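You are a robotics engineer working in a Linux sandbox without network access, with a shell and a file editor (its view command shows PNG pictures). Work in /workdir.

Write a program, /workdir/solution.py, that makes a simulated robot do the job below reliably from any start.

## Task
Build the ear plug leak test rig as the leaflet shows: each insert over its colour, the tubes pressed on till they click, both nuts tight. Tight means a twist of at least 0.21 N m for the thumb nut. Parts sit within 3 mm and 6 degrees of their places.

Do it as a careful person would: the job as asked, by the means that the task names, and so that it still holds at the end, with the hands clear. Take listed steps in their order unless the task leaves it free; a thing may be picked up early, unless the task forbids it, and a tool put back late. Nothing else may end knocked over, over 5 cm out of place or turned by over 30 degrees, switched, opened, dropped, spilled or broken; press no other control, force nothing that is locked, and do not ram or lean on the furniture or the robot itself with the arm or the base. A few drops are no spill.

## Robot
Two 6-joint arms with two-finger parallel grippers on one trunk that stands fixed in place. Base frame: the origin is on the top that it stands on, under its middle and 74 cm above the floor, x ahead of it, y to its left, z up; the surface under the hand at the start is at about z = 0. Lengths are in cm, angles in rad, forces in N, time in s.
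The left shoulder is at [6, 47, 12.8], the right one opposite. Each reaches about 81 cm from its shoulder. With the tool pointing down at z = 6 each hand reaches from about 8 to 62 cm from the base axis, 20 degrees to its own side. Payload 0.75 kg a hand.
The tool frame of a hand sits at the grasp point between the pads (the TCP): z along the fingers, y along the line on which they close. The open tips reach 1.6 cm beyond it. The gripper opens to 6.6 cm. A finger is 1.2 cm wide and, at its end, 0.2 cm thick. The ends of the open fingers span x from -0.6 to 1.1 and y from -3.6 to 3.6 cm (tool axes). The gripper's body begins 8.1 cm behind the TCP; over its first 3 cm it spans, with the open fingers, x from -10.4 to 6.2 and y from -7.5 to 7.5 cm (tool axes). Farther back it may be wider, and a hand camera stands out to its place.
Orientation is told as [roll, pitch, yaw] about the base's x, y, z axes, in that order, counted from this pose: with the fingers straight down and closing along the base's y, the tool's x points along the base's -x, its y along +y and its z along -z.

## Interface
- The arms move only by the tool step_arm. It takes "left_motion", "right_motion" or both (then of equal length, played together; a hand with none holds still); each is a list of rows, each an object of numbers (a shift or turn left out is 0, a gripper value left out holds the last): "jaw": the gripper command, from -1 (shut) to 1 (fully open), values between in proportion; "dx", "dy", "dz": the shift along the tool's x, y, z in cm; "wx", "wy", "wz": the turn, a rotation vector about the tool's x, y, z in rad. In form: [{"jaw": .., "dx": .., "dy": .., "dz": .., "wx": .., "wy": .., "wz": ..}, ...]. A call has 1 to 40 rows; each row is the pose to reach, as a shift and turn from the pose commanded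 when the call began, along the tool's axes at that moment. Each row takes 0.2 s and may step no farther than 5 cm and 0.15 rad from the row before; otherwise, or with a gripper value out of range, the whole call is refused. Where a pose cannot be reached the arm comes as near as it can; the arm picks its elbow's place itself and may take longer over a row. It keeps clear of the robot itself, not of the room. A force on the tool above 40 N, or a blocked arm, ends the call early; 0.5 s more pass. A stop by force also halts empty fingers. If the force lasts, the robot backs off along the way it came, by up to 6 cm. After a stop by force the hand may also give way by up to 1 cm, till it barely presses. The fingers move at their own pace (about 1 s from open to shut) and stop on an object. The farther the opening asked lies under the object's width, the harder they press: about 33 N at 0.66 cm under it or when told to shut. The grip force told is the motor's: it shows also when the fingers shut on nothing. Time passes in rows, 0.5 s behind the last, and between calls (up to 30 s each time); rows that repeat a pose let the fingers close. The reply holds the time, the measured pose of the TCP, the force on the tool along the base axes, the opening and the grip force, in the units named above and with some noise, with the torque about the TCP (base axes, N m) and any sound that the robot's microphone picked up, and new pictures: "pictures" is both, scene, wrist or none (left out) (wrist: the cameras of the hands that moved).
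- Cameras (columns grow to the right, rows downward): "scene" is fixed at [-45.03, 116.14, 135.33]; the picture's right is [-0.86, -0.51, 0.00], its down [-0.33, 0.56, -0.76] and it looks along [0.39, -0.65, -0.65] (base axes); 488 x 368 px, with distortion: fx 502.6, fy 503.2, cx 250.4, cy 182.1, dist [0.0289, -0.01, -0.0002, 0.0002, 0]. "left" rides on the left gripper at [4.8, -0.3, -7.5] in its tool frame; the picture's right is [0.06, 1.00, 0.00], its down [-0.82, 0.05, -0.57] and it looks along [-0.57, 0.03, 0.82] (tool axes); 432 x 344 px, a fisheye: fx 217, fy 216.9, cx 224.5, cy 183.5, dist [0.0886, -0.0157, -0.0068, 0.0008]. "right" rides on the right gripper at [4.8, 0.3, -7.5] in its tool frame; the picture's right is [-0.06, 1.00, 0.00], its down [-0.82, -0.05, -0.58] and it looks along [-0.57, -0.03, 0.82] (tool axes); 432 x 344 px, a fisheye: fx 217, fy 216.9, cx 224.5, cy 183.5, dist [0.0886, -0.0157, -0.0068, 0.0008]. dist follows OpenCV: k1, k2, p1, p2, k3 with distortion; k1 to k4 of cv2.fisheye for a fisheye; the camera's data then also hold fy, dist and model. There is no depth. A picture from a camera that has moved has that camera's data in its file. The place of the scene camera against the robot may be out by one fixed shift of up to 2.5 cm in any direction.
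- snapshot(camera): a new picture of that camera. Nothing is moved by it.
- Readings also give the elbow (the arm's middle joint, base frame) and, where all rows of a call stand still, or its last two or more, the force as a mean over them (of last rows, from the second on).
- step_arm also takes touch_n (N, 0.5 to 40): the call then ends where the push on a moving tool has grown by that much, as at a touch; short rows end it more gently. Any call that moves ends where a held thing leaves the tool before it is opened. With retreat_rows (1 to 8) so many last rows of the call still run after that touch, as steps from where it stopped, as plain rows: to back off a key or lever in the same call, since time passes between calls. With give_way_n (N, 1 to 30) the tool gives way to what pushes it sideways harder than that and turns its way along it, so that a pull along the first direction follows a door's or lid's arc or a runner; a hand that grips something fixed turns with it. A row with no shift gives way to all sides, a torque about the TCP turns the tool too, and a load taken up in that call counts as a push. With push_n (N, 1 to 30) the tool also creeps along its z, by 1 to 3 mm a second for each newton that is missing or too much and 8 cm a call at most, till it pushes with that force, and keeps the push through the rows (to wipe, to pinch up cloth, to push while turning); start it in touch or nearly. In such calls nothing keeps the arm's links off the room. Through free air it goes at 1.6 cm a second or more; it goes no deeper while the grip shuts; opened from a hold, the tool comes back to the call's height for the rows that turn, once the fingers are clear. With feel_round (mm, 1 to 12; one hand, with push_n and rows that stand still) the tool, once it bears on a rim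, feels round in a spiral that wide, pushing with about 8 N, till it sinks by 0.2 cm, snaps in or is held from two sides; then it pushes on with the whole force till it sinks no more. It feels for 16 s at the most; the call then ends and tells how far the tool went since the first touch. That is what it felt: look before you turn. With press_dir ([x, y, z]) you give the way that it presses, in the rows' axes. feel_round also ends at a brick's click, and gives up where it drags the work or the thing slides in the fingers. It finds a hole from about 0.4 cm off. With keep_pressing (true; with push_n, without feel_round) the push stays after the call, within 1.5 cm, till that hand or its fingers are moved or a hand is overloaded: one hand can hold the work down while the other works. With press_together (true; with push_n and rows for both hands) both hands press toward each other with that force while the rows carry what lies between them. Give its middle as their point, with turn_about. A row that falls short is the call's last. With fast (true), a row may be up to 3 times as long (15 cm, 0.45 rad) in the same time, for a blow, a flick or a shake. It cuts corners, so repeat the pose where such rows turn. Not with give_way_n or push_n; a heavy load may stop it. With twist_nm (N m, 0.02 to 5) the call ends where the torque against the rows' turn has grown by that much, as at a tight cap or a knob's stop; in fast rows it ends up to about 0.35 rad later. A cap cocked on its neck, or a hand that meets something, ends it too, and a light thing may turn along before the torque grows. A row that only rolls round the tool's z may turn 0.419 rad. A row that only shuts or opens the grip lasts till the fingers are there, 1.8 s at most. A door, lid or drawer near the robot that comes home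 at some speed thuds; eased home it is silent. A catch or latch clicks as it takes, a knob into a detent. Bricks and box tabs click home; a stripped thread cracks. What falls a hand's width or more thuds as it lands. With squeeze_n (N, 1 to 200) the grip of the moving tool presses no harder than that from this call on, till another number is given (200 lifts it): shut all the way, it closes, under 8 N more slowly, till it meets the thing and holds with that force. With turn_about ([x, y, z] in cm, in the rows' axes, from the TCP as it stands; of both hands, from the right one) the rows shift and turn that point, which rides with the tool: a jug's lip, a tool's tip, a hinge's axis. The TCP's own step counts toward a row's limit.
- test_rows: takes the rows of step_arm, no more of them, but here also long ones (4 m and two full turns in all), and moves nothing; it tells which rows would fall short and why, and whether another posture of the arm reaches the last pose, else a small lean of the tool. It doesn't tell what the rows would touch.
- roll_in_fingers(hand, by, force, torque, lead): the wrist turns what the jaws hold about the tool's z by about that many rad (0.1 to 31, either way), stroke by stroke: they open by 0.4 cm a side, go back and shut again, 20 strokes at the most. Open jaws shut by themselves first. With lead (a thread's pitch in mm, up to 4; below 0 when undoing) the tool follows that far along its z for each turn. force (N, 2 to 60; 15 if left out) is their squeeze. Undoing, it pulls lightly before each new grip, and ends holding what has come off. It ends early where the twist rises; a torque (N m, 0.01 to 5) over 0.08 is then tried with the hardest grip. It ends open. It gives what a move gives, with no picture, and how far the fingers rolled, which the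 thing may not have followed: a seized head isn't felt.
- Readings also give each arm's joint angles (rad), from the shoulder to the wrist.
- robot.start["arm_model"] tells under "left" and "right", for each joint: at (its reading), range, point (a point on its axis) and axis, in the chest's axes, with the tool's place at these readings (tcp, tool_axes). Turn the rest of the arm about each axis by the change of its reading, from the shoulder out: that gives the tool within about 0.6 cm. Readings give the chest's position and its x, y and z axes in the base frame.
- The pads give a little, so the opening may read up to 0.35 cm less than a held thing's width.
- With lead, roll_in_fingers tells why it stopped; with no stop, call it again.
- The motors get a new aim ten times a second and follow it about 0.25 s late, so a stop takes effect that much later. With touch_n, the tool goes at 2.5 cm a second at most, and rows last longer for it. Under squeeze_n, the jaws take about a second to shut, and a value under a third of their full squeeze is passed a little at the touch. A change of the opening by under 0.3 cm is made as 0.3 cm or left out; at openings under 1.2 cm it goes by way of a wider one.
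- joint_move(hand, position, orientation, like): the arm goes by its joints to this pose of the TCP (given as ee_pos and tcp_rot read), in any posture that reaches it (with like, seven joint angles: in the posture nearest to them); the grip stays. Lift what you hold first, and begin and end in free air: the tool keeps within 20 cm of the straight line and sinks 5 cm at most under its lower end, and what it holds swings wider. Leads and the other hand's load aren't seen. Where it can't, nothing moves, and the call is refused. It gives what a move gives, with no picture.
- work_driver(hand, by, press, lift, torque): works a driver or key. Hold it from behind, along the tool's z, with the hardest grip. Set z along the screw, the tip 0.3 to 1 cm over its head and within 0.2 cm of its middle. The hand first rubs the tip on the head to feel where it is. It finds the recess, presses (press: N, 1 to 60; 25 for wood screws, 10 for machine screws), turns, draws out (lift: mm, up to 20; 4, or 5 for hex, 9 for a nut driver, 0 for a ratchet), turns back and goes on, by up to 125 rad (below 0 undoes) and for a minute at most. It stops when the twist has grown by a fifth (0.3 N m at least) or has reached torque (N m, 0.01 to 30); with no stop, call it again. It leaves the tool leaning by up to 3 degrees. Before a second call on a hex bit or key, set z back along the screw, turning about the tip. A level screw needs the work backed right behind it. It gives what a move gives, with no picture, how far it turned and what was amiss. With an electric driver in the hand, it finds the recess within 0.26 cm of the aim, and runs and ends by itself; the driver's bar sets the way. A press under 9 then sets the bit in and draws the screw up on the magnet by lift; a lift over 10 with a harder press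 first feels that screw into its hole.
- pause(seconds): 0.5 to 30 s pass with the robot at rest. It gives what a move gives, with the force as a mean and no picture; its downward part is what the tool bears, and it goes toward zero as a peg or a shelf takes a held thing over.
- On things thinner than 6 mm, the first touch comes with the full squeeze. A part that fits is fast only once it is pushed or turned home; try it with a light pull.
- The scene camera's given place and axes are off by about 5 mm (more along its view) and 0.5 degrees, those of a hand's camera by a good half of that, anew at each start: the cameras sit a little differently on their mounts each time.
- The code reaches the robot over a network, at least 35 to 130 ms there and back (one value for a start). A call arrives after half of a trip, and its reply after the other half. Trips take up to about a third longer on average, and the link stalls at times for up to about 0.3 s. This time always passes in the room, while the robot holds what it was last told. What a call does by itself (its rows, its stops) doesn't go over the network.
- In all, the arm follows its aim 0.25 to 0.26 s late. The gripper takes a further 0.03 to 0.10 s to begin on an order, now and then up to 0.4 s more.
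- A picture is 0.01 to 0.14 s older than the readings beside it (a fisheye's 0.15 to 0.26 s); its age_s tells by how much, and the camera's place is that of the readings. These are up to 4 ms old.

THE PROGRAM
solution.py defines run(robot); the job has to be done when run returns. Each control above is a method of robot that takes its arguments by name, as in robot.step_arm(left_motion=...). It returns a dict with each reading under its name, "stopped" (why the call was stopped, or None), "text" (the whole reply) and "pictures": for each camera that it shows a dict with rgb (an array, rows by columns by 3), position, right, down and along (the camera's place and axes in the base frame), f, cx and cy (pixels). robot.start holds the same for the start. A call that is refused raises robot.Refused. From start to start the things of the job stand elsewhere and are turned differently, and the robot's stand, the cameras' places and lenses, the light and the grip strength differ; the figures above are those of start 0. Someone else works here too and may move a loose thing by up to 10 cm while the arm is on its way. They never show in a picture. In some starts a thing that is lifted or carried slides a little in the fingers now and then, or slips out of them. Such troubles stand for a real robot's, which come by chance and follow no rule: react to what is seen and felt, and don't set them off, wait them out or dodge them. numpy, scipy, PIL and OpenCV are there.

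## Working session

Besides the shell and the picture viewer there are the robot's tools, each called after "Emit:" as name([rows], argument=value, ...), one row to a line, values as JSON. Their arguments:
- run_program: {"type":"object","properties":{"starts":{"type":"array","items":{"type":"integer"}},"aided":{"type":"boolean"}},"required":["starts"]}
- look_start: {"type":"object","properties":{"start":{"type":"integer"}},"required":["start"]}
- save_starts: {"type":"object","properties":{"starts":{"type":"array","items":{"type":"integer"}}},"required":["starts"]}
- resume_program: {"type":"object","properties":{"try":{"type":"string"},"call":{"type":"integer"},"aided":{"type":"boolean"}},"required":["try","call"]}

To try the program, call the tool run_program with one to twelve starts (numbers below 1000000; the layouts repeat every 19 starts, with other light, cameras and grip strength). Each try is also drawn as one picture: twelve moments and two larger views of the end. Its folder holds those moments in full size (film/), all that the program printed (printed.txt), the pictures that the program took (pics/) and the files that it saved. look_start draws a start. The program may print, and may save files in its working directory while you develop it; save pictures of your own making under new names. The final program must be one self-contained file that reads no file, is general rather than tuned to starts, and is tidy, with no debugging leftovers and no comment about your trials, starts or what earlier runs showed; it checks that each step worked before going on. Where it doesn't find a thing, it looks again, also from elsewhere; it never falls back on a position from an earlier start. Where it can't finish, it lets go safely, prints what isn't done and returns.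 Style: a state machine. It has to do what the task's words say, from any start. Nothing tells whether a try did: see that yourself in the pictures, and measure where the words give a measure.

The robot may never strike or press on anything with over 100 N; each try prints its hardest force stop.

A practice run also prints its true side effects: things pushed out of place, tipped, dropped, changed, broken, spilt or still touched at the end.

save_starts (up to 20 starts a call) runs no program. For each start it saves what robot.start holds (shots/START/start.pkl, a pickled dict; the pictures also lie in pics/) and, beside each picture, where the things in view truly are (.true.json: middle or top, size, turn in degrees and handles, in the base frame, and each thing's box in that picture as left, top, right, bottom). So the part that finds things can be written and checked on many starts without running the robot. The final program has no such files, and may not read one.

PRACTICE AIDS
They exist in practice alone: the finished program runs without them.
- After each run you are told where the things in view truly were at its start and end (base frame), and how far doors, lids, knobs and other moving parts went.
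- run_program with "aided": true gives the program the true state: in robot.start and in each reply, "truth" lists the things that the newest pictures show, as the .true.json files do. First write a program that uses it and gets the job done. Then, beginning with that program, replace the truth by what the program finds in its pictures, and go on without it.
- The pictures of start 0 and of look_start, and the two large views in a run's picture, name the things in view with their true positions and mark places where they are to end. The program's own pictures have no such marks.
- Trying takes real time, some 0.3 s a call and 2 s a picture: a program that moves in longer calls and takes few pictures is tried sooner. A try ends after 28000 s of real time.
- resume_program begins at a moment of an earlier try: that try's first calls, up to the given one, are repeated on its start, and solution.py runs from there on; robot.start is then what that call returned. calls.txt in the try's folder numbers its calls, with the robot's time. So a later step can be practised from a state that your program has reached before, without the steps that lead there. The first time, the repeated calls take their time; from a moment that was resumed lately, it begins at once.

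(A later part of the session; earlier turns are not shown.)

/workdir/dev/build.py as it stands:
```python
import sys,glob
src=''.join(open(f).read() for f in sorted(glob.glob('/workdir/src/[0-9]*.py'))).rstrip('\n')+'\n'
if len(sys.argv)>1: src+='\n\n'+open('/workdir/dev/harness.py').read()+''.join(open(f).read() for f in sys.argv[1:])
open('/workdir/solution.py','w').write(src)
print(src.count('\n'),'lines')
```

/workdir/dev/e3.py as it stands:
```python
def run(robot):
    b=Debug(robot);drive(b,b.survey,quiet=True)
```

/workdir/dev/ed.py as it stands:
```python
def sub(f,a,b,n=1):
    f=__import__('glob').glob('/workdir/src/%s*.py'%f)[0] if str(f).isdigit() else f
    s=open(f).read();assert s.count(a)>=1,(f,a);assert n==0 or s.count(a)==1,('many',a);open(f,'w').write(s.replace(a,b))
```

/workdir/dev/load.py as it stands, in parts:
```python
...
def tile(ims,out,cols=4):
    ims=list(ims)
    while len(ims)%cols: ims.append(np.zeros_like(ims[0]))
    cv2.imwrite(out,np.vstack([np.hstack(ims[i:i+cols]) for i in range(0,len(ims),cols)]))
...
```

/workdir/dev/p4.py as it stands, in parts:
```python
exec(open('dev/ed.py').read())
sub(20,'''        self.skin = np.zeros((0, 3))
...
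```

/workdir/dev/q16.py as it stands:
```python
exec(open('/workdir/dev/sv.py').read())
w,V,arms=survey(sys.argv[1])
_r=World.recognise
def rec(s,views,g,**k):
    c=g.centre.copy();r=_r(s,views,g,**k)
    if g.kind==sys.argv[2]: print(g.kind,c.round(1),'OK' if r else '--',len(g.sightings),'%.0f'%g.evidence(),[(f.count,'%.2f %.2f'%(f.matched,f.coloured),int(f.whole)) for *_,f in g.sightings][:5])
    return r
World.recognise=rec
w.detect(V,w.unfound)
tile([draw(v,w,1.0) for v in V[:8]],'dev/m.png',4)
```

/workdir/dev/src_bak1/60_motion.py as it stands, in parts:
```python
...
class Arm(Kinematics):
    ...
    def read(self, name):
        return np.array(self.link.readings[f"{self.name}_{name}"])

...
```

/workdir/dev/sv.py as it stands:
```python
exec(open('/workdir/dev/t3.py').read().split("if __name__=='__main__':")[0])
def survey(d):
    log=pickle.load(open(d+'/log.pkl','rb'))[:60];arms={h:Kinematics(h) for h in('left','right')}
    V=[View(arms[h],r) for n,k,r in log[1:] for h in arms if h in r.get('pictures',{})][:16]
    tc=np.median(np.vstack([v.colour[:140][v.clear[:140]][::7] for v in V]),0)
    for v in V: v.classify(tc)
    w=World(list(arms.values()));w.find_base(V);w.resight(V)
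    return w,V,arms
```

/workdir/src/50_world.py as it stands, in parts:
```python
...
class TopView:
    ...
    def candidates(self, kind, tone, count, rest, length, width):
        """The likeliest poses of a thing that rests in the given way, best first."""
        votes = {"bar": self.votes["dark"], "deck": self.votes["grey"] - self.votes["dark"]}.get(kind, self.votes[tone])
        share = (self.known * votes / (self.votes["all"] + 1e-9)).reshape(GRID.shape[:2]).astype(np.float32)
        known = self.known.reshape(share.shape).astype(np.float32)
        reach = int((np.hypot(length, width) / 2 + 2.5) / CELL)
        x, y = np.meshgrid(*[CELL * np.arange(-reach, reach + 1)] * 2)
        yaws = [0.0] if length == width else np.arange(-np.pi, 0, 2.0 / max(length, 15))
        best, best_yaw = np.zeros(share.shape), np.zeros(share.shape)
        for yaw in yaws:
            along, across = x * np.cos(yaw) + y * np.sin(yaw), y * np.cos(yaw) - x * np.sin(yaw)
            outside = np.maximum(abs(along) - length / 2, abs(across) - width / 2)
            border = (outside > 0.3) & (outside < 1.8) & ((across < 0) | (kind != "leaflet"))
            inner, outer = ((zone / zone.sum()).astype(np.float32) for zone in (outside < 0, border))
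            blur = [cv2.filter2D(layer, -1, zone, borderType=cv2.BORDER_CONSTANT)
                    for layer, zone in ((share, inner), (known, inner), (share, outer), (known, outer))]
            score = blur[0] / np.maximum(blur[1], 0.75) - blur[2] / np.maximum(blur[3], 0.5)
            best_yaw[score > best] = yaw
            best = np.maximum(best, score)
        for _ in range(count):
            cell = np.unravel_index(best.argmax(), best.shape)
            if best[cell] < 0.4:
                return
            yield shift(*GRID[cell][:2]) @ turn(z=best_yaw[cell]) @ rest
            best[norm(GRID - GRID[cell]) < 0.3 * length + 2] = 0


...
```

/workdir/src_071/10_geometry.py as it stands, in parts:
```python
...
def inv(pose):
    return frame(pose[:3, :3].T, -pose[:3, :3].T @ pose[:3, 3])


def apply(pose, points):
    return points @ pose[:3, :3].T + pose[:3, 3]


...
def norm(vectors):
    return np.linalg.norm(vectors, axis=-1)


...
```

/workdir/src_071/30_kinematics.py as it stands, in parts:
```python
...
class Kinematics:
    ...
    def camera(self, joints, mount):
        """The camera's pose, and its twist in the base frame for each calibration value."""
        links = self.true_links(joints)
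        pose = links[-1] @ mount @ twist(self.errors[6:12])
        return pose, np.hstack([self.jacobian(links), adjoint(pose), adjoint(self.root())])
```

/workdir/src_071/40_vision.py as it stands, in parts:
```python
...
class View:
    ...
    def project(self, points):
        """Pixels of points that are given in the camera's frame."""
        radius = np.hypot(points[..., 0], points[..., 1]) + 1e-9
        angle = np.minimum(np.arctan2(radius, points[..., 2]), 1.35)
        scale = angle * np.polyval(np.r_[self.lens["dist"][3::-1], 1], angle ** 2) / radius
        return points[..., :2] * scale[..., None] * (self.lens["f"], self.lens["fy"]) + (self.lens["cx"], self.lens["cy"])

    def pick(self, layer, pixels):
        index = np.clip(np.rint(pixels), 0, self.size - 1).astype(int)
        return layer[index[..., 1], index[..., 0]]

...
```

```bash
cd /workdir; cat > dev/q23.py <<'E'
exec(open('/workdir/dev/sv.py').read())
rows=[]
for d,p in (('runs/072_start112',(7.2,22.5,1.2)),('runs/072_start114',(12.8,17.3,1.2))):
    w,V,arms=survey(d);a=[];b=[]
    for v in V:
        l=apply(inv(v.camera()),np.array(p));u=v.project(l)
        if l[2]>0 and v.pick(v.clear,u) and norm(l)<60:
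            x,y=np.clip(u,20,v.size-21).astype(int);c=v.lens['rgb'][y-20:y+20,x-20:x+20,::-1];t=np.vstack([PAL,[[0,0,0]]]).astype(np.uint8)[v.tones[y-20:y+20,x-20:x+20]]
            a.append(cv2.resize(np.vstack([c,t]),None,fx=4,fy=4,interpolation=cv2.INTER_NEAREST));print(v.lens['rgb'][y,x+3],v.colour[y,x+3].round(2),'%.0f'%norm(l))
    rows+=(a+[a[0]*0]*8)[:8]
tile(rows,'dev/m.png',8)
E
python dev/q23.py
```

```text
[241 242 223] [-0.13  0.19  0.51] 36
[198 186 167] [-0.07  0.17  0.26] 36
[122  93  30] [ 0.16 -0.8  -0.55] 48
[46 22  0] [ 0.17 -0.84 -1.03] 48
[152 120  44] [ 0.09 -0.64 -0.53] 51
[216 218 182] [-0.11  0.11  0.33] 37
[158 146  78] [-0.06 -0.28  0.01] 35
[142 115  41] [ 0.11 -0.72 -0.46] 45
[112  82   5] [ 0.09 -0.74 -0.58] 45
[164 130  53] [ 0.11 -0.57 -0.43] 60
```

View /workdir/dev/m.png

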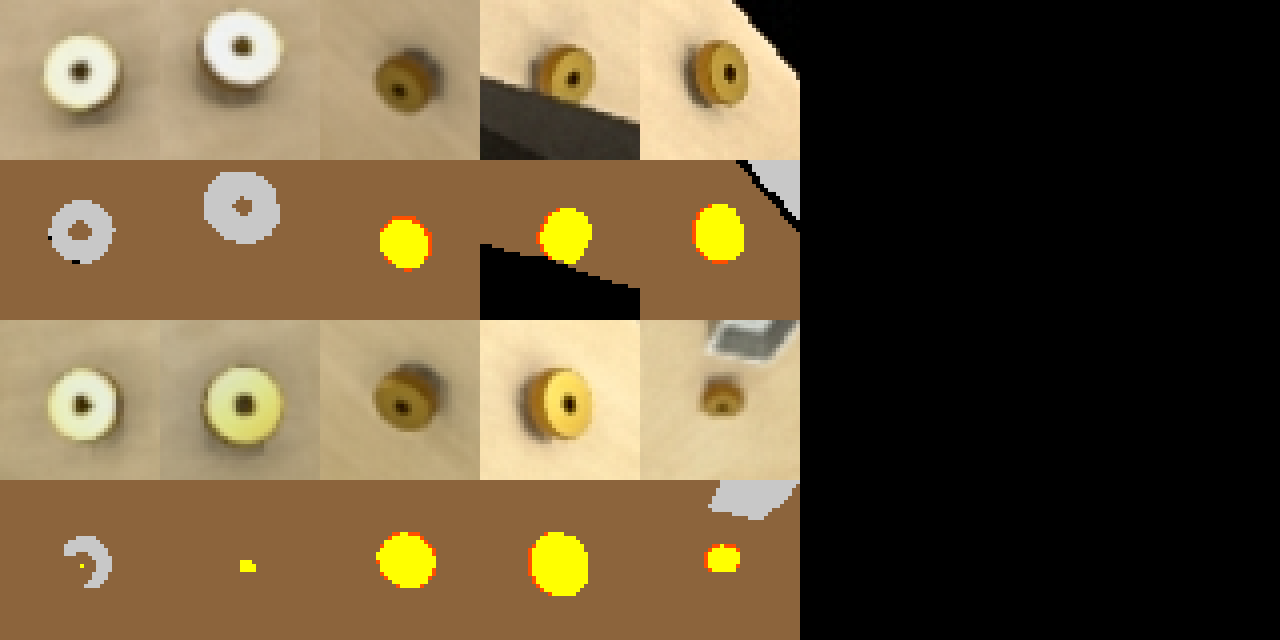

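```bash
cd /workdir; python - <<'E'
exec(open('dev/ed.py').read())
sub(50,'''            if best[cell] < 0.4:
''','''            if best[cell] < (0.12 if tone == "brass" else 0.4):  # brass glares white from straight above
''')
E
python dev/q16.py runs/072_start112 nut & python dev/q16.py runs/072_start114 nut; wait; python dev/build.py dev/dbg.py dev/e3.py; rm -rf runs/04[0-6]*/pics runs/04[0-6]*/state* runs/03*/state*
```

```text
nut [22.  25.2  0.7] OK 10 400 [(61, '0.87 0.97', 1), (68, '0.87 0.01', 1), (68, '0.93 0.97', 1), (68, '0.85 0.97', 1), (67, '0.87 0.07', 1)]
nut [ 6.8 22.4  0.7] OK 6 212 [(68, '0.81 0.00', 1), (62, '0.79 0.00', 1), (50, '0.94 0.96', 1), (68, '0.79 0.95', 1), (43, '0.93 0.96', 1)]
nut [29.2 24.4  0.7] OK 10 402 [(67, '0.90 0.00', 1), (61, '0.89 0.83', 1), (67, '0.91 0.97', 1), (67, '0.85 0.97', 1), (68, '0.94 0.97', 1)]
nut [12.8 17.2  0.7] OK 5 202 [(61, '0.84 0.01', 1), (67, '0.88 0.00', 1), (68, '0.87 0.97', 1), (68, '0.85 0.97', 1), (74, '0.81 0.72', 1)]
2286 lines
```

Emit:
run_program(starts=[119,121,122,123,124,125,126,128,129,131,132,133])

```text
start 119: the program ran to its end; ended at 1976 s after 888 calls; force stops 0; side effects: none; picture: runs/076_start119/film.png
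truly, at the start (base frame, cm): leak rig base middle [27.7, -1.4, 9.5], turned 89.0 degrees; drip tray middle [18.3, -0.3, 1.3], turned -89.0 degrees; deck plate middle [15.1, 32.0, 0.5], turned -167.0 degrees; canal insert middle [26.6, -40.6, 2.2], turned 175.0 degrees; canal insert middle [21.7, -28.0, 2.2], turned 11.0 degrees; canal insert middle [40.1, 20.8, 2.2], turned -159.0 degrees; clamp bar middle [10.6, -18.7, 0.6], turned -170.0 degrees; water tube middle [35.5, -37.1, 1.5], turned -20.0 degrees; water tube middle [38.1, 0.2, 1.5], turned -72.0 degrees; water tube middle [38.8, -10.1, 1.5], turned -62.0 degrees; thumb nut middle [7.8, -6.0, 0.8], turned 151.0 degrees; thumb nut middle [22.9, 18.0, 0.8], turned 97.0 degrees; leak rig leaflet middle [55.2, -8.4, 13.3], turned -90.0 degrees
truly, at the end (base frame, cm): leak rig base middle [27.6, -1.1, 9.5], turned 89.0 degrees; drip tray middle [27.6, -1.1, 2.9], turned -91.0 degrees; deck plate middle [27.5, -1.1, 6.1], turned 89.0 degrees; canal insert middle [27.5, -6.3, 7.8], turned -147.0 degrees; canal insert middle [27.6, -1.1, 7.8], turned -35.0 degrees; canal insert middle [27.7, 4.1, 7.8], turned 173.0 degrees; clamp bar middle [27.5, -1.1, 16.4], turned -91.0 degrees; water tube middle [27.5, -6.3, 11.8], turned -137.0 degrees; water tube middle [27.6, -1.1, 11.8], turned -62.0 degrees; water tube middle [27.7, 4.1, 11.8], turned -16.0 degrees; thumb nut middle [27.3, -10.9, 17.7], turned -145.0 degrees; thumb nut middle [27.8, 8.7, 17.7], turned 106.0 degrees; teal swim shirt middle [28.3, 62.0, 3.0], its own corners (two of the hem, then the upper outer ends) [[20.6, 64.1, 0.2], [27.2, 59.1, 0.5], [27.1, 53.4, 0.1], [22.8, 70.9, 0.1]], the middle of its top edge [38.1, 59.5, 0.9], 18%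 lying open
left 0 real 2441 s
#597 grasp nut: the arm has stopped (stopped in row 10 (left hand): the held thing lef

start 121: the program ran to its end; ended at 1854 s after 847 calls; force stops 0; side effects: none; picture: runs/076_start121/film.png
truly, at the start (base frame, cm): leak rig base middle [28.0, -4.0, 9.5], turned -90.0 degrees; drip tray middle [17.9, -11.7, 1.3], turned -88.0 degrees; deck plate middle [30.4, 34.3, 0.5], turned -21.0 degrees; canal insert middle [33.4, -20.3, 2.2], turned 55.0 degrees; canal insert middle [38.4, -6.2, 2.2], turned 108.0 degrees; canal insert middle [16.6, 9.1, 2.2], turned -113.0 degrees; clamp bar middle [28.8, -36.4, 0.6], turned -66.0 degrees; water tube middle [7.7, -17.5, 1.5], turned -54.0 degrees; water tube middle [10.3, -30.9, 1.5], turned -164.0 degrees; water tube middle [37.6, 3.9, 1.5], turned 150.0 degrees; thumb nut middle [9.0, 0.5, 0.8], turned 174.0 degrees; thumb nut middle [31.7, 22.4, 0.8], turned -148.0 degrees; leak rig leaflet middle [54.1, -5.1, 13.3], turned -95.0 degrees
truly, at the end (base frame, cm): leak rig base middle [27.9, -3.8, 9.5], turned -90.0 degrees; drip tray middle [27.8, -3.9, 2.9], turned -90.0 degrees; deck plate middle [27.9, -3.8, 6.1], turned -90.0 degrees; canal insert middle [27.9, 1.4, 7.8], turned 64.0 degrees; canal insert middle [27.8, -3.8, 7.8], turned 119.0 degrees; canal insert middle [27.9, -9.0, 7.8], turned -168.0 degrees; clamp bar middle [27.9, -3.8, 16.4], turned -90.0 degrees; water tube middle [27.9, 1.4, 11.8], turned 29.0 degrees; water tube middle [27.8, -3.8, 11.8], turned -118.0 degrees; water tube middle [27.9, -9.0, 11.8], turned -165.0 degrees; thumb nut middle [27.8, -13.6, 17.7], turned -179.0 degrees; thumb nut middle [27.9,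 6.0, 17.7], turned 112.0 degrees; teal swim shirt middle [28.3, 62.0, 3.0], its own corners (two of the hem, then the upper outer ends) [[20.6, 64.1, 0.2], [27.2, 59.1, 0.5], [27.1, 53.4, 0.1], [22.8, 70.9, 0.1]], the middle of its top edge [38.1, 59.5, 0.9], 18% lying open
left 0 real 2475 s
#225 approach tube: the part is not where it was

start 122: the program ran to its end; ended at 1799 s after 818 calls; force stops 0; side effects: none; picture: runs/076_start122/film.png
truly, at the start (base frame, cm): leak rig base middle [31.9, -7.9, 9.5], turned -88.0 degrees; drip tray middle [22.5, -9.0, 1.3], turned -90.0 degrees; deck plate middle [26.2, 11.2, 0.5], turned 8.0 degrees; canal insert middle [42.8, -17.2, 2.2], turned -153.0 degrees; canal insert middle [38.9, -26.4, 2.2], turned -15.0 degrees; canal insert middle [27.9, 24.5, 2.2], turned 68.0 degrees; clamp bar middle [34.4, -38.4, 0.6], turned -9.0 degrees; water tube middle [27.4, -27.4, 1.5], turned -51.0 degrees; water tube middle [11.4, -29.5, 1.5], turned 131.0 degrees; water tube middle [15.1, -22.4, 1.5], turned -80.0 degrees; thumb nut middle [13.4, -14.4, 0.8], turned -53.0 degrees; thumb nut middle [9.6, 6.2, 0.8], turned 91.0 degrees; teal swim shirt middle [33.3, 57.0, 3.0], its own corners (two of the hem, then the upper outer ends) [[25.6, 59.1, 0.2], [32.2, 54.1, 0.5], [32.1, 48.4, 0.1], [27.8, 65.9, 0.1]], the middle of its top edge [43.1, 54.5, 0.9], 18% lying open
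truly, at the end (base frame, cm): leak rig base middle [32.4, -5.7, 9.5], turned -91.0 degrees; drip tray middle [32.3, -5.7, 2.9], turned -91.0 degrees; deck plate middle [32.5, -5.7, 6.1], turned 89.0 degrees; canal insert middle [32.5, -0.5, 7.8], turned 97.0 degrees; canal insert middle [32.5, -5.7, 7.8], turned 10.0 degrees; canal insert middle [32.5, -10.9, 7.8], turned 61.0 degrees; clamp bar middle [32.5, -5.7, 16.4], turned 89.0 degrees; water tube middle [32.5, -10.9, 11.8], turned 14.0 degrees; water tube middle [32.5, -5.7, 11.8], turned -119.0 degrees; water tube middle [32.5, -0.5, 11.8], turned 47.0 degrees; thumb nut middle [32.3, -15.5, 17.7], turned -168.0 degrees; thumb nut middle [32.6, 4.1, 17.7], turned -37.0 degrees; teal swim shirt middle [33.3, 57.0, 3.0], its own corners (two of the hem, then the upper outer ends) [[25.6, 59.1, 0.2], [32.2, 54.1, 0.5], [32.1, 48.4, 0.1], [27.8, 65.9, 0.1]], the middle of its top edge [43.1, 54.5, 0.9], 18% lying open
left 0 real 2355 s

start 123: the program ran to its end; ended at 1983 s after 877 calls; force stops 0; side effects: none; picture: runs/076_start123/film.png
truly, at the start (base frame, cm): leak rig base middle [27.1, -4.5, 9.5], turned -89.0 degrees; drip tray middle [16.4, -13.2, 1.3], turned -100.0 degrees; deck plate middle [33.6, 29.0, 0.5], turned -83.0 degrees; canal insert middle [29.8, -35.3, 2.2], turned 169.0 degrees; canal insert middle [-0.9, -15.7, 2.2], turned 7.0 degrees; canal insert middle [25.8, 14.0, 2.2], turned -164.0 degrees; clamp bar middle [44.9, -35.1, 0.6], turned 104.0 degrees; water tube middle [38.9, 5.7, 1.5], turned -18.0 degrees; water tube middle [12.8, -27.3, 1.5], turned -86.0 degrees; water tube middle [31.8, -27.3, 1.5], turned 148.0 degrees; thumb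 nut middle [-1.7, 7.8, 0.8], turned -173.0 degrees; thumb nut middle [12.5, 12.6, 0.8], turned -175.0 degrees; teal swim shirt middle [28.3, 62.0, 3.0], its own corners (two of the hem, then the upper outer ends) [[20.6, 64.1, 0.2], [27.2, 59.1, 0.5], [27.1, 53.4, 0.1], [22.8, 70.9, 0.1]], the middle of its top edge [38.2, 59.5, 0.9], 18% lying open
truly, at the end (base frame, cm): leak rig base middle [27.1, -4.4, 9.5], turned -91.0 degrees; drip tray middle [27.0, -4.2, 2.9], turned -91.0 degrees; deck plate middle [27.1, -4.4, 6.1], turned -91.0 degrees; canal insert middle [27.1, 0.8, 7.8], turned 40.0 degrees; canal insert middle [27.1, -4.4, 7.8], turned -4.0 degrees; canal insert middle [27.0, -9.6, 7.8], turned 135.0 degrees; clamp bar middle [27.1, -4.4, 16.4], turned -91.0 degrees; water tube middle [27.0, -9.6, 11.8], turned 15.0 degrees; water tube middle [27.1, 0.8, 11.8], turned 29.0 degrees; water tube middle [27.1, -4.4, 11.8], turned 60.0 degrees; thumb nut middle [26.9, -14.2, 17.7], turned -100.0 degrees; thumb nut middle [27.2, 5.4, 17.7], turned 52.0 degrees; teal swim shirt middle [28.3, 62.0, 3.0], its own corners (two of the hem, then the upper outer ends) [[20.6, 64.1, 0.2], [27.2, 59.1, 0.5], [27.1, 53.4, 0.1], [22.8, 70.9, 0.1]], the middle of its top edge [38.2, 59.5, 0.9], 18% lying open
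left 0 real 2598 s
#158 approach insert: the part is not where it was

start 124: the program ran to its end; ended at 1924 s after 882 calls; force stops 0; side effects: none; picture: runs/076_start124/film.png
truly, at the start (base frame, cm): leak rig base middle [28.8, 0.0, 9.5], turned -92.0 degrees; drip tray middle [13.6, -12.1, 1.3], turned 61.0 degrees; deck plate middle [31.0, 19.8, 0.5], turned -7.0 degrees; canal insert middle [20.7, -23.8, 2.2], turned 100.0 degrees; canal insert middle [20.2, -29.7, 2.2], turned -89.0 degrees; canal insert middle [9.5, 1.7, 2.2], turned -158.0 degrees; clamp bar middle [37.6, -29.2, 0.6], turned 1.0 degrees; water tube middle [17.7, 2.9, 1.5], turned 107.0 degrees; water tube middle [11.3, -26.9, 1.5], turned -68.0 degrees; water tube middle [41.1, -1.6, 1.5], turned -14.0 degrees; thumb nut middle [16.2, 9.2, 0.8], turned -164.0 degrees; thumb nut middle [33.8, 30.0, 0.8], turned -112.0 degrees; leak rig leaflet middle [55.4, -4.0, 13.3], turned -90.0 degrees
truly, at the end (base frame, cm): leak rig base middle [28.9, 0.3, 9.5], turned -92.0 degrees; drip tray middle [28.8, 0.4, 2.9], turned 88.0 degrees; deck plate middle [28.8, 0.2, 6.1], turned -92.0 degrees; canal insert middle [29.0, 5.4, 7.8], turned 65.0 degrees; canal insert middle [28.8, 0.2, 7.8], turned 178.0 degrees; canal insert middle [28.5, -5.0, 7.8], turned -147.0 degrees; clamp bar middle [28.9, 0.3, 16.4], turned 88.0 degrees; water tube middle [28.5, -5.0, 11.8], turned -162.0 degrees; water tube middle [29.0, 5.4, 11.8], turned 27.0 degrees; water tube middle [28.8, 0.2, 11.8], turned -123.0 degrees; thumb nut middle [29.3, 10.1, 17.7], turned 77.0 degrees; thumb nut middle [28.4, -9.5, 17.7], turned 147.0 degrees; teal swim shirt middle [28.3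, 62.0, 3.0], its own corners (two of the hem, then the upper outer ends) [[20.6, 64.1, 0.2], [27.2, 59.1, 0.5], [27.1, 53.4, 0.1], [22.8, 70.9, 0.1]], the middle of its top edge [38.2, 59.5, 0.9], 18% lying open
left 0 real 2476 s

start 125: the program ran to its end; ended at 1846 s after 856 calls; force stops 0; side effects: none; picture: runs/076_start125/film.png
truly, at the start (base frame, cm): leak rig base middle [27.5, -0.9, 9.5], turned -86.0 degrees; drip tray middle [17.5, -4.0, 1.3], turned -90.0 degrees; deck plate middle [23.8, 20.7, 0.5], turned 160.0 degrees; canal insert middle [25.2, -18.2, 2.2], turned -79.0 degrees; canal insert middle [35.9, -23.7, 2.2], turned -121.0 degrees; canal insert middle [41.4, 30.0, 2.2], turned -80.0 degrees; clamp bar middle [28.1, -40.0, 0.6], turned -20.0 degrees; water tube middle [9.0, -23.4, 1.5], turned -176.0 degrees; water tube middle [7.1, -10.4, 1.5], turned -50.0 degrees; water tube middle [37.9, 0.6, 1.5], turned 176.0 degrees; thumb nut middle [19.2, 33.7, 0.8], turned 57.0 degrees; thumb nut middle [10.2, -2.8, 0.8], turned 1.0 degrees; teal swim shirt middle [28.3, 62.0, 3.0], its own corners (two of the hem, then the upper outer ends) [[20.6, 64.1, 0.2], [27.2, 59.1, 0.5], [27.1, 53.4, 0.1], [22.8, 70.9, 0.1]], the middle of its top edge [38.2, 59.5, 0.9], 18% lying open; leak rig leaflet middle [53.8, -11.1, 13.3], turned -95.0 degrees
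truly, at the end (base frame, cm): leak rig base middle [27.4, -0.9, 9.5], turned -86.0 degrees; drip tray middle [27.2, -1.1, 2.9], turned -86.0 degrees; deck plate middle [27.5, -0.9, 6.1], turned 94.0 degrees; canal insert middle [27.0, 4.2, 7.8], turned 15.0 degrees; canal insert middle [27.4, -0.9, 7.8], turned -60.0 degrees; canal insert middle [27.8, -6.1, 7.8], turned -167.0 degrees; clamp bar middle [27.4, -0.9, 16.4], turned 94.0 degrees; water tube middle [27.4, -0.9, 11.8], turned -120.0 degrees; water tube middle [27.0, 4.2, 11.8], turned -147.0 degrees; water tube middle [27.7, -6.1, 11.8], turned -10.0 degrees; thumb nut middle [28.0, -10.7, 17.7], turned -101.0 degrees; thumb nut middle [26.7, 8.9, 17.7], turned -163.0 degrees; teal swim shirt middle [28.3, 62.0, 3.0], its own corners (two of the hem, then the upper outer ends) [[20.6, 64.1, 0.2], [27.2, 59.1, 0.5], [27.1, 53.4, 0.1], [22.8, 70.9, 0.1]], the middle of its top edge [38.2, 59.5, 0.9], 18% lying open; leak rig leaflet middle [53.8, -11.1, 13.3], turned -95.0 degrees
left 0 real 2467 s
#121 approach insert: the part is not where it was

start 126: the program ran to its end; ended at 2163 s after 691 calls; force stops 0; side effects: none; picture: runs/076_start126/film.png
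truly, at the start (base frame, cm): leak rig base middle [28.4, 3.1, 9.5], turned -85.0 degrees; drip tray middle [15.1, -6.9, 1.3], turned -105.0 degrees; deck plate middle [40.1, 1.7, 0.5], turned 84.0 degrees; canal insert middle [19.9, -22.3, 2.2], turned 29.0 degrees; canal insert middle [12.5, -31.6, 2.2], turned 145.0 degrees; canal insert middle [17.7, 14.8, 2.2], turned -137.0 degrees; clamp bar middle [33.0, -28.5, 0.6], turned 0.0 degrees; water tube middle [26.3, -37.8, 1.5], turned -47.0 degrees; water tube middle [40.1, -36.9, 1.5], turned 2.0 degrees; water tube middle [35.9, -19.8, 1.5], turned -136.0 degrees; thumb nut middle [20.9, 30.9, 0.8], turned -6.0 degrees; thumb nut middle [8.3, 6.9, 0.8], turned -58.0 degrees; leak rig leaflet middle [55.4, -4.0, 13.3], turned -90.0 degrees
truly, at the end (base frame, cm): leak rig base middle [28.4, 3.1, 9.5], turned -85.0 degrees; drip tray middle [28.4, 3.2, 2.9], turned -85.0 degrees; deck plate middle [27.7, 8.0, 4.7], turned 94.0 degrees; canal insert middle [27.7, 8.0, 6.4], turned 14.0 degrees; canal insert middle [12.5, -31.6, 2.2], turned 145.0 degrees; canal insert middle [17.7, 14.8, 2.2], turned -137.0 degrees; clamp bar middle [33.0, -28.5, 0.6], turned 0.0 degrees; water tube middle [26.3, -37.8, 1.5], turned -47.0 degrees; water tube middle [40.1, -36.9, 1.5], turned 2.0 degrees; water tube middle [35.9, -19.8, 1.5], turned -136.0 degrees; thumb nut middle [20.9, 30.9, 0.8], turned -6.0 degrees; thumb nut middle [8.3, 6.9, 0.8], turned -58.0 degrees; teal swim shirt middle [28.3, 62.0, 3.0], its own corners (two of the hem, then the upper outer ends) [[20.6, 64.1, 0.2], [27.2, 59.1, 0.5], [27.1, 53.4, 0.1], [22.8, 70.9, 0.1]], the middle of its top edge [38.2, 59.5, 0.9], 18% lying open
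left 15 real 1932 s
#85 arrive deck: the part has slid in the fingers, or its place has moved
#205 check insert: the part is not in its place
#207 dislodge insert: the part lies out of reach
#259 search insert: the blue insert is nowhere to be seen

start 128: the program ran to its end; ended at 1731 s after 822 calls; force stops 0; side effects: none; picture: runs/076_start128/film.png
truly, at the start (base frame, cm): leak rig base middle [34.0, 2.4, 9.5], turned 101.0 degrees; drip tray middle [22.5, -9.0, 1.3], turned -90.0 degrees; deck plate middle [26.5, 20.3, 0.5], turned 176.0 degrees; canal insert middle [22.8, -38.9, 2.2], turned -82.0 degrees; canal insert middle [30.8, -18.0, 2.2], turned -23.0 degrees; canal insert middle [10.8, -3.5, 2.2], turned -160.0 degrees; clamp bar middle [43.3, -42.2, 0.6], turned -40.0 degrees; water tube middle [43.7, -24.2, 1.5], turned 152.0 degrees; water tube middle [14.3, -17.9, 1.5], turned -62.0 degrees; water tube middle [46.1, -13.8, 1.5], turned -50.0 degrees; thumb nut middle [28.3, 30.8, 0.8], turned -78.0 degrees; thumb nut middle [22.5, 6.7, 0.8], turned -106.0 degrees; teal swim shirt middle [33.3, 57.0, 3.0], its own corners (two of the hem, then the upper outer ends) [[25.6, 59.1, 0.2], [32.2, 54.1, 0.5], [32.1, 48.4, 0.1], [27.8, 65.9, 0.1]], the middle of its top edge [43.1, 54.5, 0.9], 18% lying open
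truly, at the end (base frame, cm): leak rig base middle [33.9, 2.5, 9.5], turned 100.0 degrees; drip tray middle [33.9, 2.4, 2.9], turned -79.0 degrees; deck plate middle [33.8, 2.4, 6.1], turned 100.0 degrees; canal insert middle [34.8, -2.7, 7.8], turned 22.0 degrees; canal insert middle [33.9, 2.4, 7.8], turned 19.0 degrees; canal insert middle [33.0, 7.5, 7.8], turned -160.0 degrees; clamp bar middle [33.8, 2.5, 16.4], turned 100.0 degrees; water tube middle [33.9, 2.4, 11.8], turned -109.0 degrees; water tube middle [34.8, -2.7, 11.8], turned -124.0 degrees; water tube middle [33.0, 7.5, 11.8], turned -5.0 degrees; thumb nut middle [32.1, 12.1, 17.7], turned 166.0 degrees; thumb nut middle [35.6, -7.2, 17.7], turned 21.0 degrees; teal swim shirt middle [33.3, 57.0, 3.0], its own corners (two of the hem, then the upper outer ends) [[25.6, 59.1, 0.2], [32.2, 54.1, 0.5], [32.1, 48.4, 0.1], [27.8, 65.9, 0.1]], the middle of its top edge [43.1, 54.5, 0.9], 18% lying open
left 0 real 2326 s

start 129: the program ran to its end; ended at 1844 s after 876 calls; force stops 0; side effects: none; picture: runs/076_start129/film.png
truly, at the start (base frame, cm): leak rig base middle [33.0, -4.0, 9.5], turned -90.0 degrees; drip tray middle [23.9, -5.2, 1.3], turned -91.0 degrees; deck plate middle [41.0, 32.5, 0.5], turned -7.0 degrees; canal insert middle [20.8, -19.1, 2.2], turned 16.0 degrees; canal insert middle [13.2, -19.3, 2.2], turned 19.0 degrees; canal insert middle [45.3, 11.3, 2.2], turned -154.0 degrees; clamp bar middle [39.5, -32.3, 0.6], turned -13.0 degrees; water tube middle [12.7, -31.3, 1.5], turned -153.0 degrees; water tube middle [37.2, -23.8, 1.5], turned -77.0 degrees; water tube middle [44.3, -0.8, 1.5], turned -95.0 degrees; thumb nut middle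 [27.1, 14.5, 0.8], turned -55.0 degrees; thumb nut middle [15.7, 0.5, 0.8], turned -35.0 degrees; leak rig leaflet middle [60.4, -4.0, 13.3], turned -90.0 degrees
truly, at the end (base frame, cm): leak rig base middle [32.9, -3.6, 9.5], turned -91.0 degrees; drip tray middle [33.0, -3.5, 2.9], turned -90.0 degrees; deck plate middle [32.9, -3.7, 6.1], turned -90.0 degrees; canal insert middle [32.8, 1.5, 7.8], turned 11.0 degrees; canal insert middle [32.8, -3.7, 7.8], turned -29.0 degrees; canal insert middle [32.8, -8.9, 7.8], turned 158.0 degrees; clamp bar middle [32.9, -3.7, 16.4], turned 90.0 degrees; water tube middle [32.8, 1.5, 11.8], turned -149.0 degrees; water tube middle [32.8, -3.7, 11.8], turned -127.0 degrees; water tube middle [32.8, -8.9, 11.8], turned -167.0 degrees; thumb nut middle [32.8, -13.4, 17.7], turned 175.0 degrees; thumb nut middle [33.0, 6.2, 17.7], turned -108.0 degrees; teal swim shirt middle [33.3, 62.0, 3.0], its own corners (two of the hem, then the upper outer ends) [[25.6, 64.1, 0.2], [32.2, 59.1, 0.5], [32.1, 53.4, 0.1], [27.8, 70.9, 0.1]], the middle of its top edge [43.1, 59.5, 0.9], 18% lying open
left 0 real 2427 s

start 131: the program ran to its end; ended at 1978 s after 868 calls; force stops 0; side effects: none; picture: runs/076_start131/film.png
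truly, at the start (base frame, cm): leak rig base middle [27.7, -1.9, 9.5], turned -96.0 degrees; drip tray middle [14.6, -0.6, 1.3], turned -67.0 degrees; deck plate middle [29.4, 15.6, 0.5], turned 2.0 degrees; canal insert middle [9.6, -20.1, 2.2], turned -12.0 degrees; canal insert middle [34.7, -20.9, 2.2], turned -36.0 degrees; canal insert middle [16.3, -15.1, 2.2], turned 6.0 degrees; clamp bar middle [30.0, -30.3, 0.6], turned 3.0 degrees; water tube middle [42.1, -21.6, 1.5], turned 161.0 degrees; water tube middle [11.2, -31.0, 1.5], turned 55.0 degrees; water tube middle [40.1, -1.0, 1.5], turned 23.0 degrees; thumb nut middle [22.2, 24.8, 0.8], turned -154.0 degrees; thumb nut middle [6.9, 22.2, 0.8], turned 124.0 degrees; leak rig leaflet middle [55.4, -4.0, 13.3], turned -90.0 degrees
truly, at the end (base frame, cm): leak rig base middle [27.7, -1.8, 9.5], turned -96.0 degrees; drip tray middle [27.7, -1.6, 3.0], turned -96.0 degrees; deck plate middle [27.7, -1.8, 6.1], turned -96.0 degrees; canal insert middle [28.2, 3.4, 7.8], turned -77.0 degrees; canal insert middle [27.7, -1.8, 7.8], turned 13.0 degrees; canal insert middle [27.2, -7.0, 7.8], turned -9.0 degrees; clamp bar middle [27.7, -1.8, 16.4], turned 84.0 degrees; water tube middle [27.7, -1.8, 11.8], turned 54.0 degrees; water tube middle [28.2, 3.4, 11.8], turned 22.0 degrees; water tube middle [27.2, -7.0, 11.8], turned 10.0 degrees; thumb nut middle [28.7, 8.0, 17.7], turned 77.0 degrees; thumb nut middle [26.7, -11.5, 17.7], turned 85.0 degrees; teal swim shirt middle [28.3, 62.0, 3.0], its own corners (two of the hem, then the upper outer ends) [[20.6, 64.1, 0.2], [27.2, 59.1, 0.5], [27.1, 53.4, 0.1], [22.8, 70.9, 0.1]], the middle of its top edge [38.1, 59.5, 0.9], 18% lying open
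left 0 real 2607 s

start 132: the program ran to its end; ended at 2082 s after 922 calls; force stops 0; side effects: none; picture: runs/076_start132/film.png
truly, at the start (base frame, cm): leak rig base middle [33.0, -9.0, 9.5], turned -90.0 degrees; drip tray middle [3.2, -28.1, 1.3], turned 49.0 degrees; deck plate middle [31.4, 14.6, 0.5], turned 23.0 degrees; canal insert middle [23.1, -10.4, 2.2], turned 69.0 degrees; canal insert middle [13.0, -3.2, 2.2], turned -12.0 degrees; canal insert middle [46.0, -1.4, 2.2], turned -176.0 degrees; clamp bar middle [36.9, -31.8, 0.6], turned -3.0 degrees; water tube middle [23.7, -45.0, 1.5], turned 167.0 degrees; water tube middle [44.5, -39.2, 1.5], turned -85.0 degrees; water tube middle [43.8, -18.8, 1.5], turned -71.0 degrees; thumb nut middle [24.4, 27.6, 0.8], turned 160.0 degrees; thumb nut middle [12.4, 3.6, 0.8], turned 143.0 degrees; teal swim shirt middle [33.3, 57.0, 3.0], its own corners (two of the hem, then the upper outer ends) [[25.6, 59.1, 0.2], [32.2, 54.1, 0.5], [32.1, 48.4, 0.1], [27.8, 65.9, 0.1]], the middle of its top edge [43.2, 54.5, 0.9], 18% lying open; leak rig leaflet middle [60.4, -9.0, 13.3], turned -90.0 degrees
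truly, at the end (base frame, cm): leak rig base middle [32.0, -5.6, 9.5], turned -92.0 degrees; drip tray middle [32.1, -5.6, 2.9], turned -92.0 degrees; deck plate middle [32.0, -5.7, 6.1], turned -92.0 degrees; canal insert middle [32.2, -0.5, 7.8], turned -6.0 degrees; canal insert middle [32.1, -5.7, 7.8], turned 0.0 degrees; canal insert middle [31.9, -10.9, 7.8], turned 151.0 degrees; clamp bar middle [32.0, -5.6, 16.4], turned 88.0 degrees; water tube middle [32.2, -0.5, 11.8], turned -149.0 degrees; water tube middle [32.1, -5.7, 11.8], turned 65.0 degrees; water tube middle [31.9, -10.9, 11.8], turned 13.0 degrees; thumb nut middle [32.3, 4.2, 17.7], turned 36.0 degrees; thumb nut middle [31.7, -15.4, 17.7], turned 85.0 degrees; teal swim shirt middle [33.3, 57.0, 3.0], its own corners (two of the hem, then the upper outer ends) [[25.6, 59.1, 0.2], [32.2, 54.1, 0.5], [32.1, 48.4, 0.1], [27.8, 65.9, 0.1]], the middle of its top edge [43.2, 54.5, 0.9], 18% lying open
left 0 real 2579 s
#78 approach tray: the part is not where it was
#647 grasp nut: the arm has stopped (stopped in row 9 (right hand): the held thing lef

start 133: the program ran to its end; ended at 2262 s after 1017 calls; force stops 0; side effects: none; picture: runs/076_start133/film.png
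truly, at the start (base frame, cm): leak rig base middle [32.3, -1.0, 9.5], turned -80.0 degrees; drip tray middle [17.8, 3.5, 1.3], turned -78.0 degrees; deck plate middle [35.0, 16.0, 0.5], turned 0.0 degrees; canal insert middle [6.1, -7.5, 2.2], turned -169.0 degrees; canal insert middle [27.0, -17.4, 2.2], turned -14.0 degrees; canal insert middle [36.4, 26.8, 2.2], turned -58.0 degrees; clamp bar middle [41.6, -35.2, 0.6], turned 74.0 degrees; water tube middle [45.5, 7.4, 1.5], turned 37.0 degrees; water tube middle [45.1, -2.0, 1.5], turned -97.0 degrees; water tube middle [17.5, -37.2, 1.5], turned 165.0 degrees; thumb nut middle [29.2, 24.5, 0.8], turned 117.0 degrees; thumb nut middle [12.8, 17.3, 0.8], turned -146.0 degrees; teal swim shirt middle [33.3, 62.0, 3.0], its own corners (two of the hem, then the upper outer ends) [[25.6, 64.1, 0.2], [32.2, 59.1, 0.5], [32.1, 53.4, 0.1], [27.8, 70.9, 0.1]], the middle of its top edge [43.2, 59.5, 0.9], 18% lying open
truly, at the end (base frame, cm): leak rig base middle [32.0, -0.8, 9.5], turned -81.0 degrees; drip tray middle [32.0, -0.9, 2.9], turned -81.0 degrees; deck plate middle [32.0, -0.9, 6.1], turned 99.0 degrees; canal insert middle [31.2, 4.3, 7.8], turned -150.0 degrees; canal insert middle [32.0, -0.9, 7.8], turned 4.0 degrees; canal insert middle [32.8, -6.0, 7.8], turned -68.0 degrees; clamp bar middle [32.1, -0.8, 16.4], turned 99.0 degrees; water tube middle [32.0, -0.9, 11.8], turned -66.0 degrees; water tube middle [32.8, -6.0, 11.8], turned 19.0 degrees; water tube middle [31.2, 4.3, 11.8], turned -141.0 degrees; thumb nut middle [30.5, 8.9, 17.7], turned -26.0 degrees; thumb nut middle [33.6, -10.5, 17.7], turned 72.0 degrees; teal swim shirt middle [33.3, 62.0, 3.0], its own corners (two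 of the hem, then the upper outer ends) [[25.6, 64.1, 0.2], [32.2, 59.1, 0.5], [32.1, 53.4, 0.1], [27.8, 70.9, 0.1]], the middle of its top edge [43.2, 59.5, 0.9], 18% lying open
left 0 real 2884 s
#41 approach tray: the part is not where it was
#460 grasp bar: the arm has stopped (stopped in row 10 (right hand): the held thing le
#526 grasp nut: the arm has stopped (stopped in row 11 (left hand): the held thing lef
#653 grasp nut: the arm has stopped (stopped in row 9 (right hand): the held thing lef
```

```bash
cd /workdir && ls runs | tail -20 && cat dev/seg.sh && wc -l src/*.py && bash dev/seg.sh 076_start126 60 215 | head -200
```

```text
072_start115
072_start116
072_start117
072_start118
072_start120
073_start113
074_start113
075_start112
076_start119
076_start121
076_start122
076_start123
076_start124
076_start125
076_start126
076_start128
076_start129
076_start131
076_start132
076_start133
#!/bin/sh
awk -v a=$2 -v z=$3 '{s=$1; sub(/#/,"",s); if ($1 ~ /^#/ && s+0>0) n=s+0; if (n>=a && n<=z) print}' /workdir/runs/$1/log.txt | sed 's/ fit the .*//; s/Setback ([^)]*)//' | cut -c1-${4:-150}
    97 src/10_geometry.py
   174 src/20_shapes.py
    88 src/30_kinematics.py
   237 src/40_vision.py
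   340 src/50_world.py
   212 src/60_motion.py
   289 src/70_planning.py
   732 src/80_builder.py
  2169 total
   #64 look Bdn miss [[-0.03, -0.97, 0.09], [-0.36, -1.0, 0.04]] Fz -1.7
#65 t199/292 release
   #72 look Bldnn
#72 t211/302 plan
#72 t211/302 check
#72 t211/303 advance
#72 t211/303 plan
#72 t211/303 look_ahead
#72 t211/309 choose
    right [40.16  2.16  0.5 ] cost 1.1 1.5 tilt -20 h 5.5 15.9 
#72 t211/312 approach
   #75 look Bld
#75 t224/323 grasp
   #83 look B grip d [ 0.   0.3  1.9 37.8  0.   1.3]
#83 t243/350 carry
   #85 look B grip d [ 0.3  0.  -0.3  1.   0.3 -0.5]
#85 t251/359 arrive
SETBACK : the part has slid in the fingers, or its place has moved
#85 t251/359 recover
   #86 look B
#86 t254/363 plan
#86 t254/363 reroute
    right [40.16  2.16  0.5 ] cost 1.1 0.7 tilt -21 h 5.5 5.5 [ 12. -10.]
#86 t254/365 carry
#86 t254/365 arrive
   #88 look Btii grip d [ 0.1 -1.1 -0.6  0.4 -0.4  0.2] miss [[-0.97, 3.24, 5.33], [0.84, 2.43, 5.77]] Fz -2.9
#88 t263/375 seat
#94 t278/389 release
   #101 look tiid
#101 t289/398 plan
#101 t289/398 look_ahead
#101 t289/402 choose
    right [12.01 -9.89  0.5 ] cost 0.9 1.5 tilt -20 h 5.5 15.9 
#101 t289/404 approach
   #104 look Bid
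#104 t300/411 grasp
   #112 look Bi
#112 t319/427 carry
   #114 look B
#114 t327/436 arrive
   #116 look lin miss [[0.81, -0.2, 15.78], [1.12, -0.18, 15.63]] Fz 1.5
#116 t333/444 seat
   #127 look lin miss [[-0.24, -0.01, 13.11], [-0.88, -0.08, 13.11]] Fz -2.2
   #133 look lin miss [[-0.16, 0.92, 10.95], [-0.58, 0.88, 11.02]] Fz -1.6
   #138 look lin miss [[-0.4, -1.14, 10.74], [-0.33, -1.14, 10.73]] Fz -3.2
#149 t416/527 tow
#149 t416/527 release
   #156 look Blin
#156 t431/539 plan
#156 t431/539 check
#156 t431/539 advance
#156 t431/539 plan
#156 t431/539 choose
    right [ 20.15 -22.08   2.33] cost 1.1 2.8 tilt -25 h 5.5 3.5 
#156 t431/541 approach
   #159 look tiin
#159 t441/549 grasp
   #167 look Btin grip d [ 0.1  1.  -0.  -0.3 -0.3  0.6]
#167 t460/564 carry
   #169 look Bln base d 2.8 -2.4 -3.0
#169 t467/571 arrive
   #171 look Blin base d -0.5 0.7 2.3 miss [[1.02, 1.13, 3.46]] Fz -0.9
#171 t472/578 seat
   #180 look Blin base d -0.3 -0.1 -0.3 miss [[0.8, 0.75, 0.82]] Fz -1.8
   #184 look lin miss [[-0.87, -0.64, 0.41]] Fz -1.2
#185 t495/603 release
   #192 look Blinn base d -2.3 1.7 1.0
#192 t506/613 plan
#192 t506/613 check
   #195 look Blnn base d 0.3 -0.6 -0.4
   #198 look Bltin base d -0.2 0.5 0.3
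   #201 look lin
   #205 look Blin base d 0.2 0.4 -0.0
SETBACK : the part is not in its place
#205 t551/651 recover
   #207 look Bltini
#207 t555/655 plan
#207 t555/655 choose
#207 t555/656 dislodge
SETBACK : the part lies out of reach
#207 t555/660 recover
   #209 look Bltin
#209 t563/665 plan
#209 t563/665 search
   #212 look Btin
```

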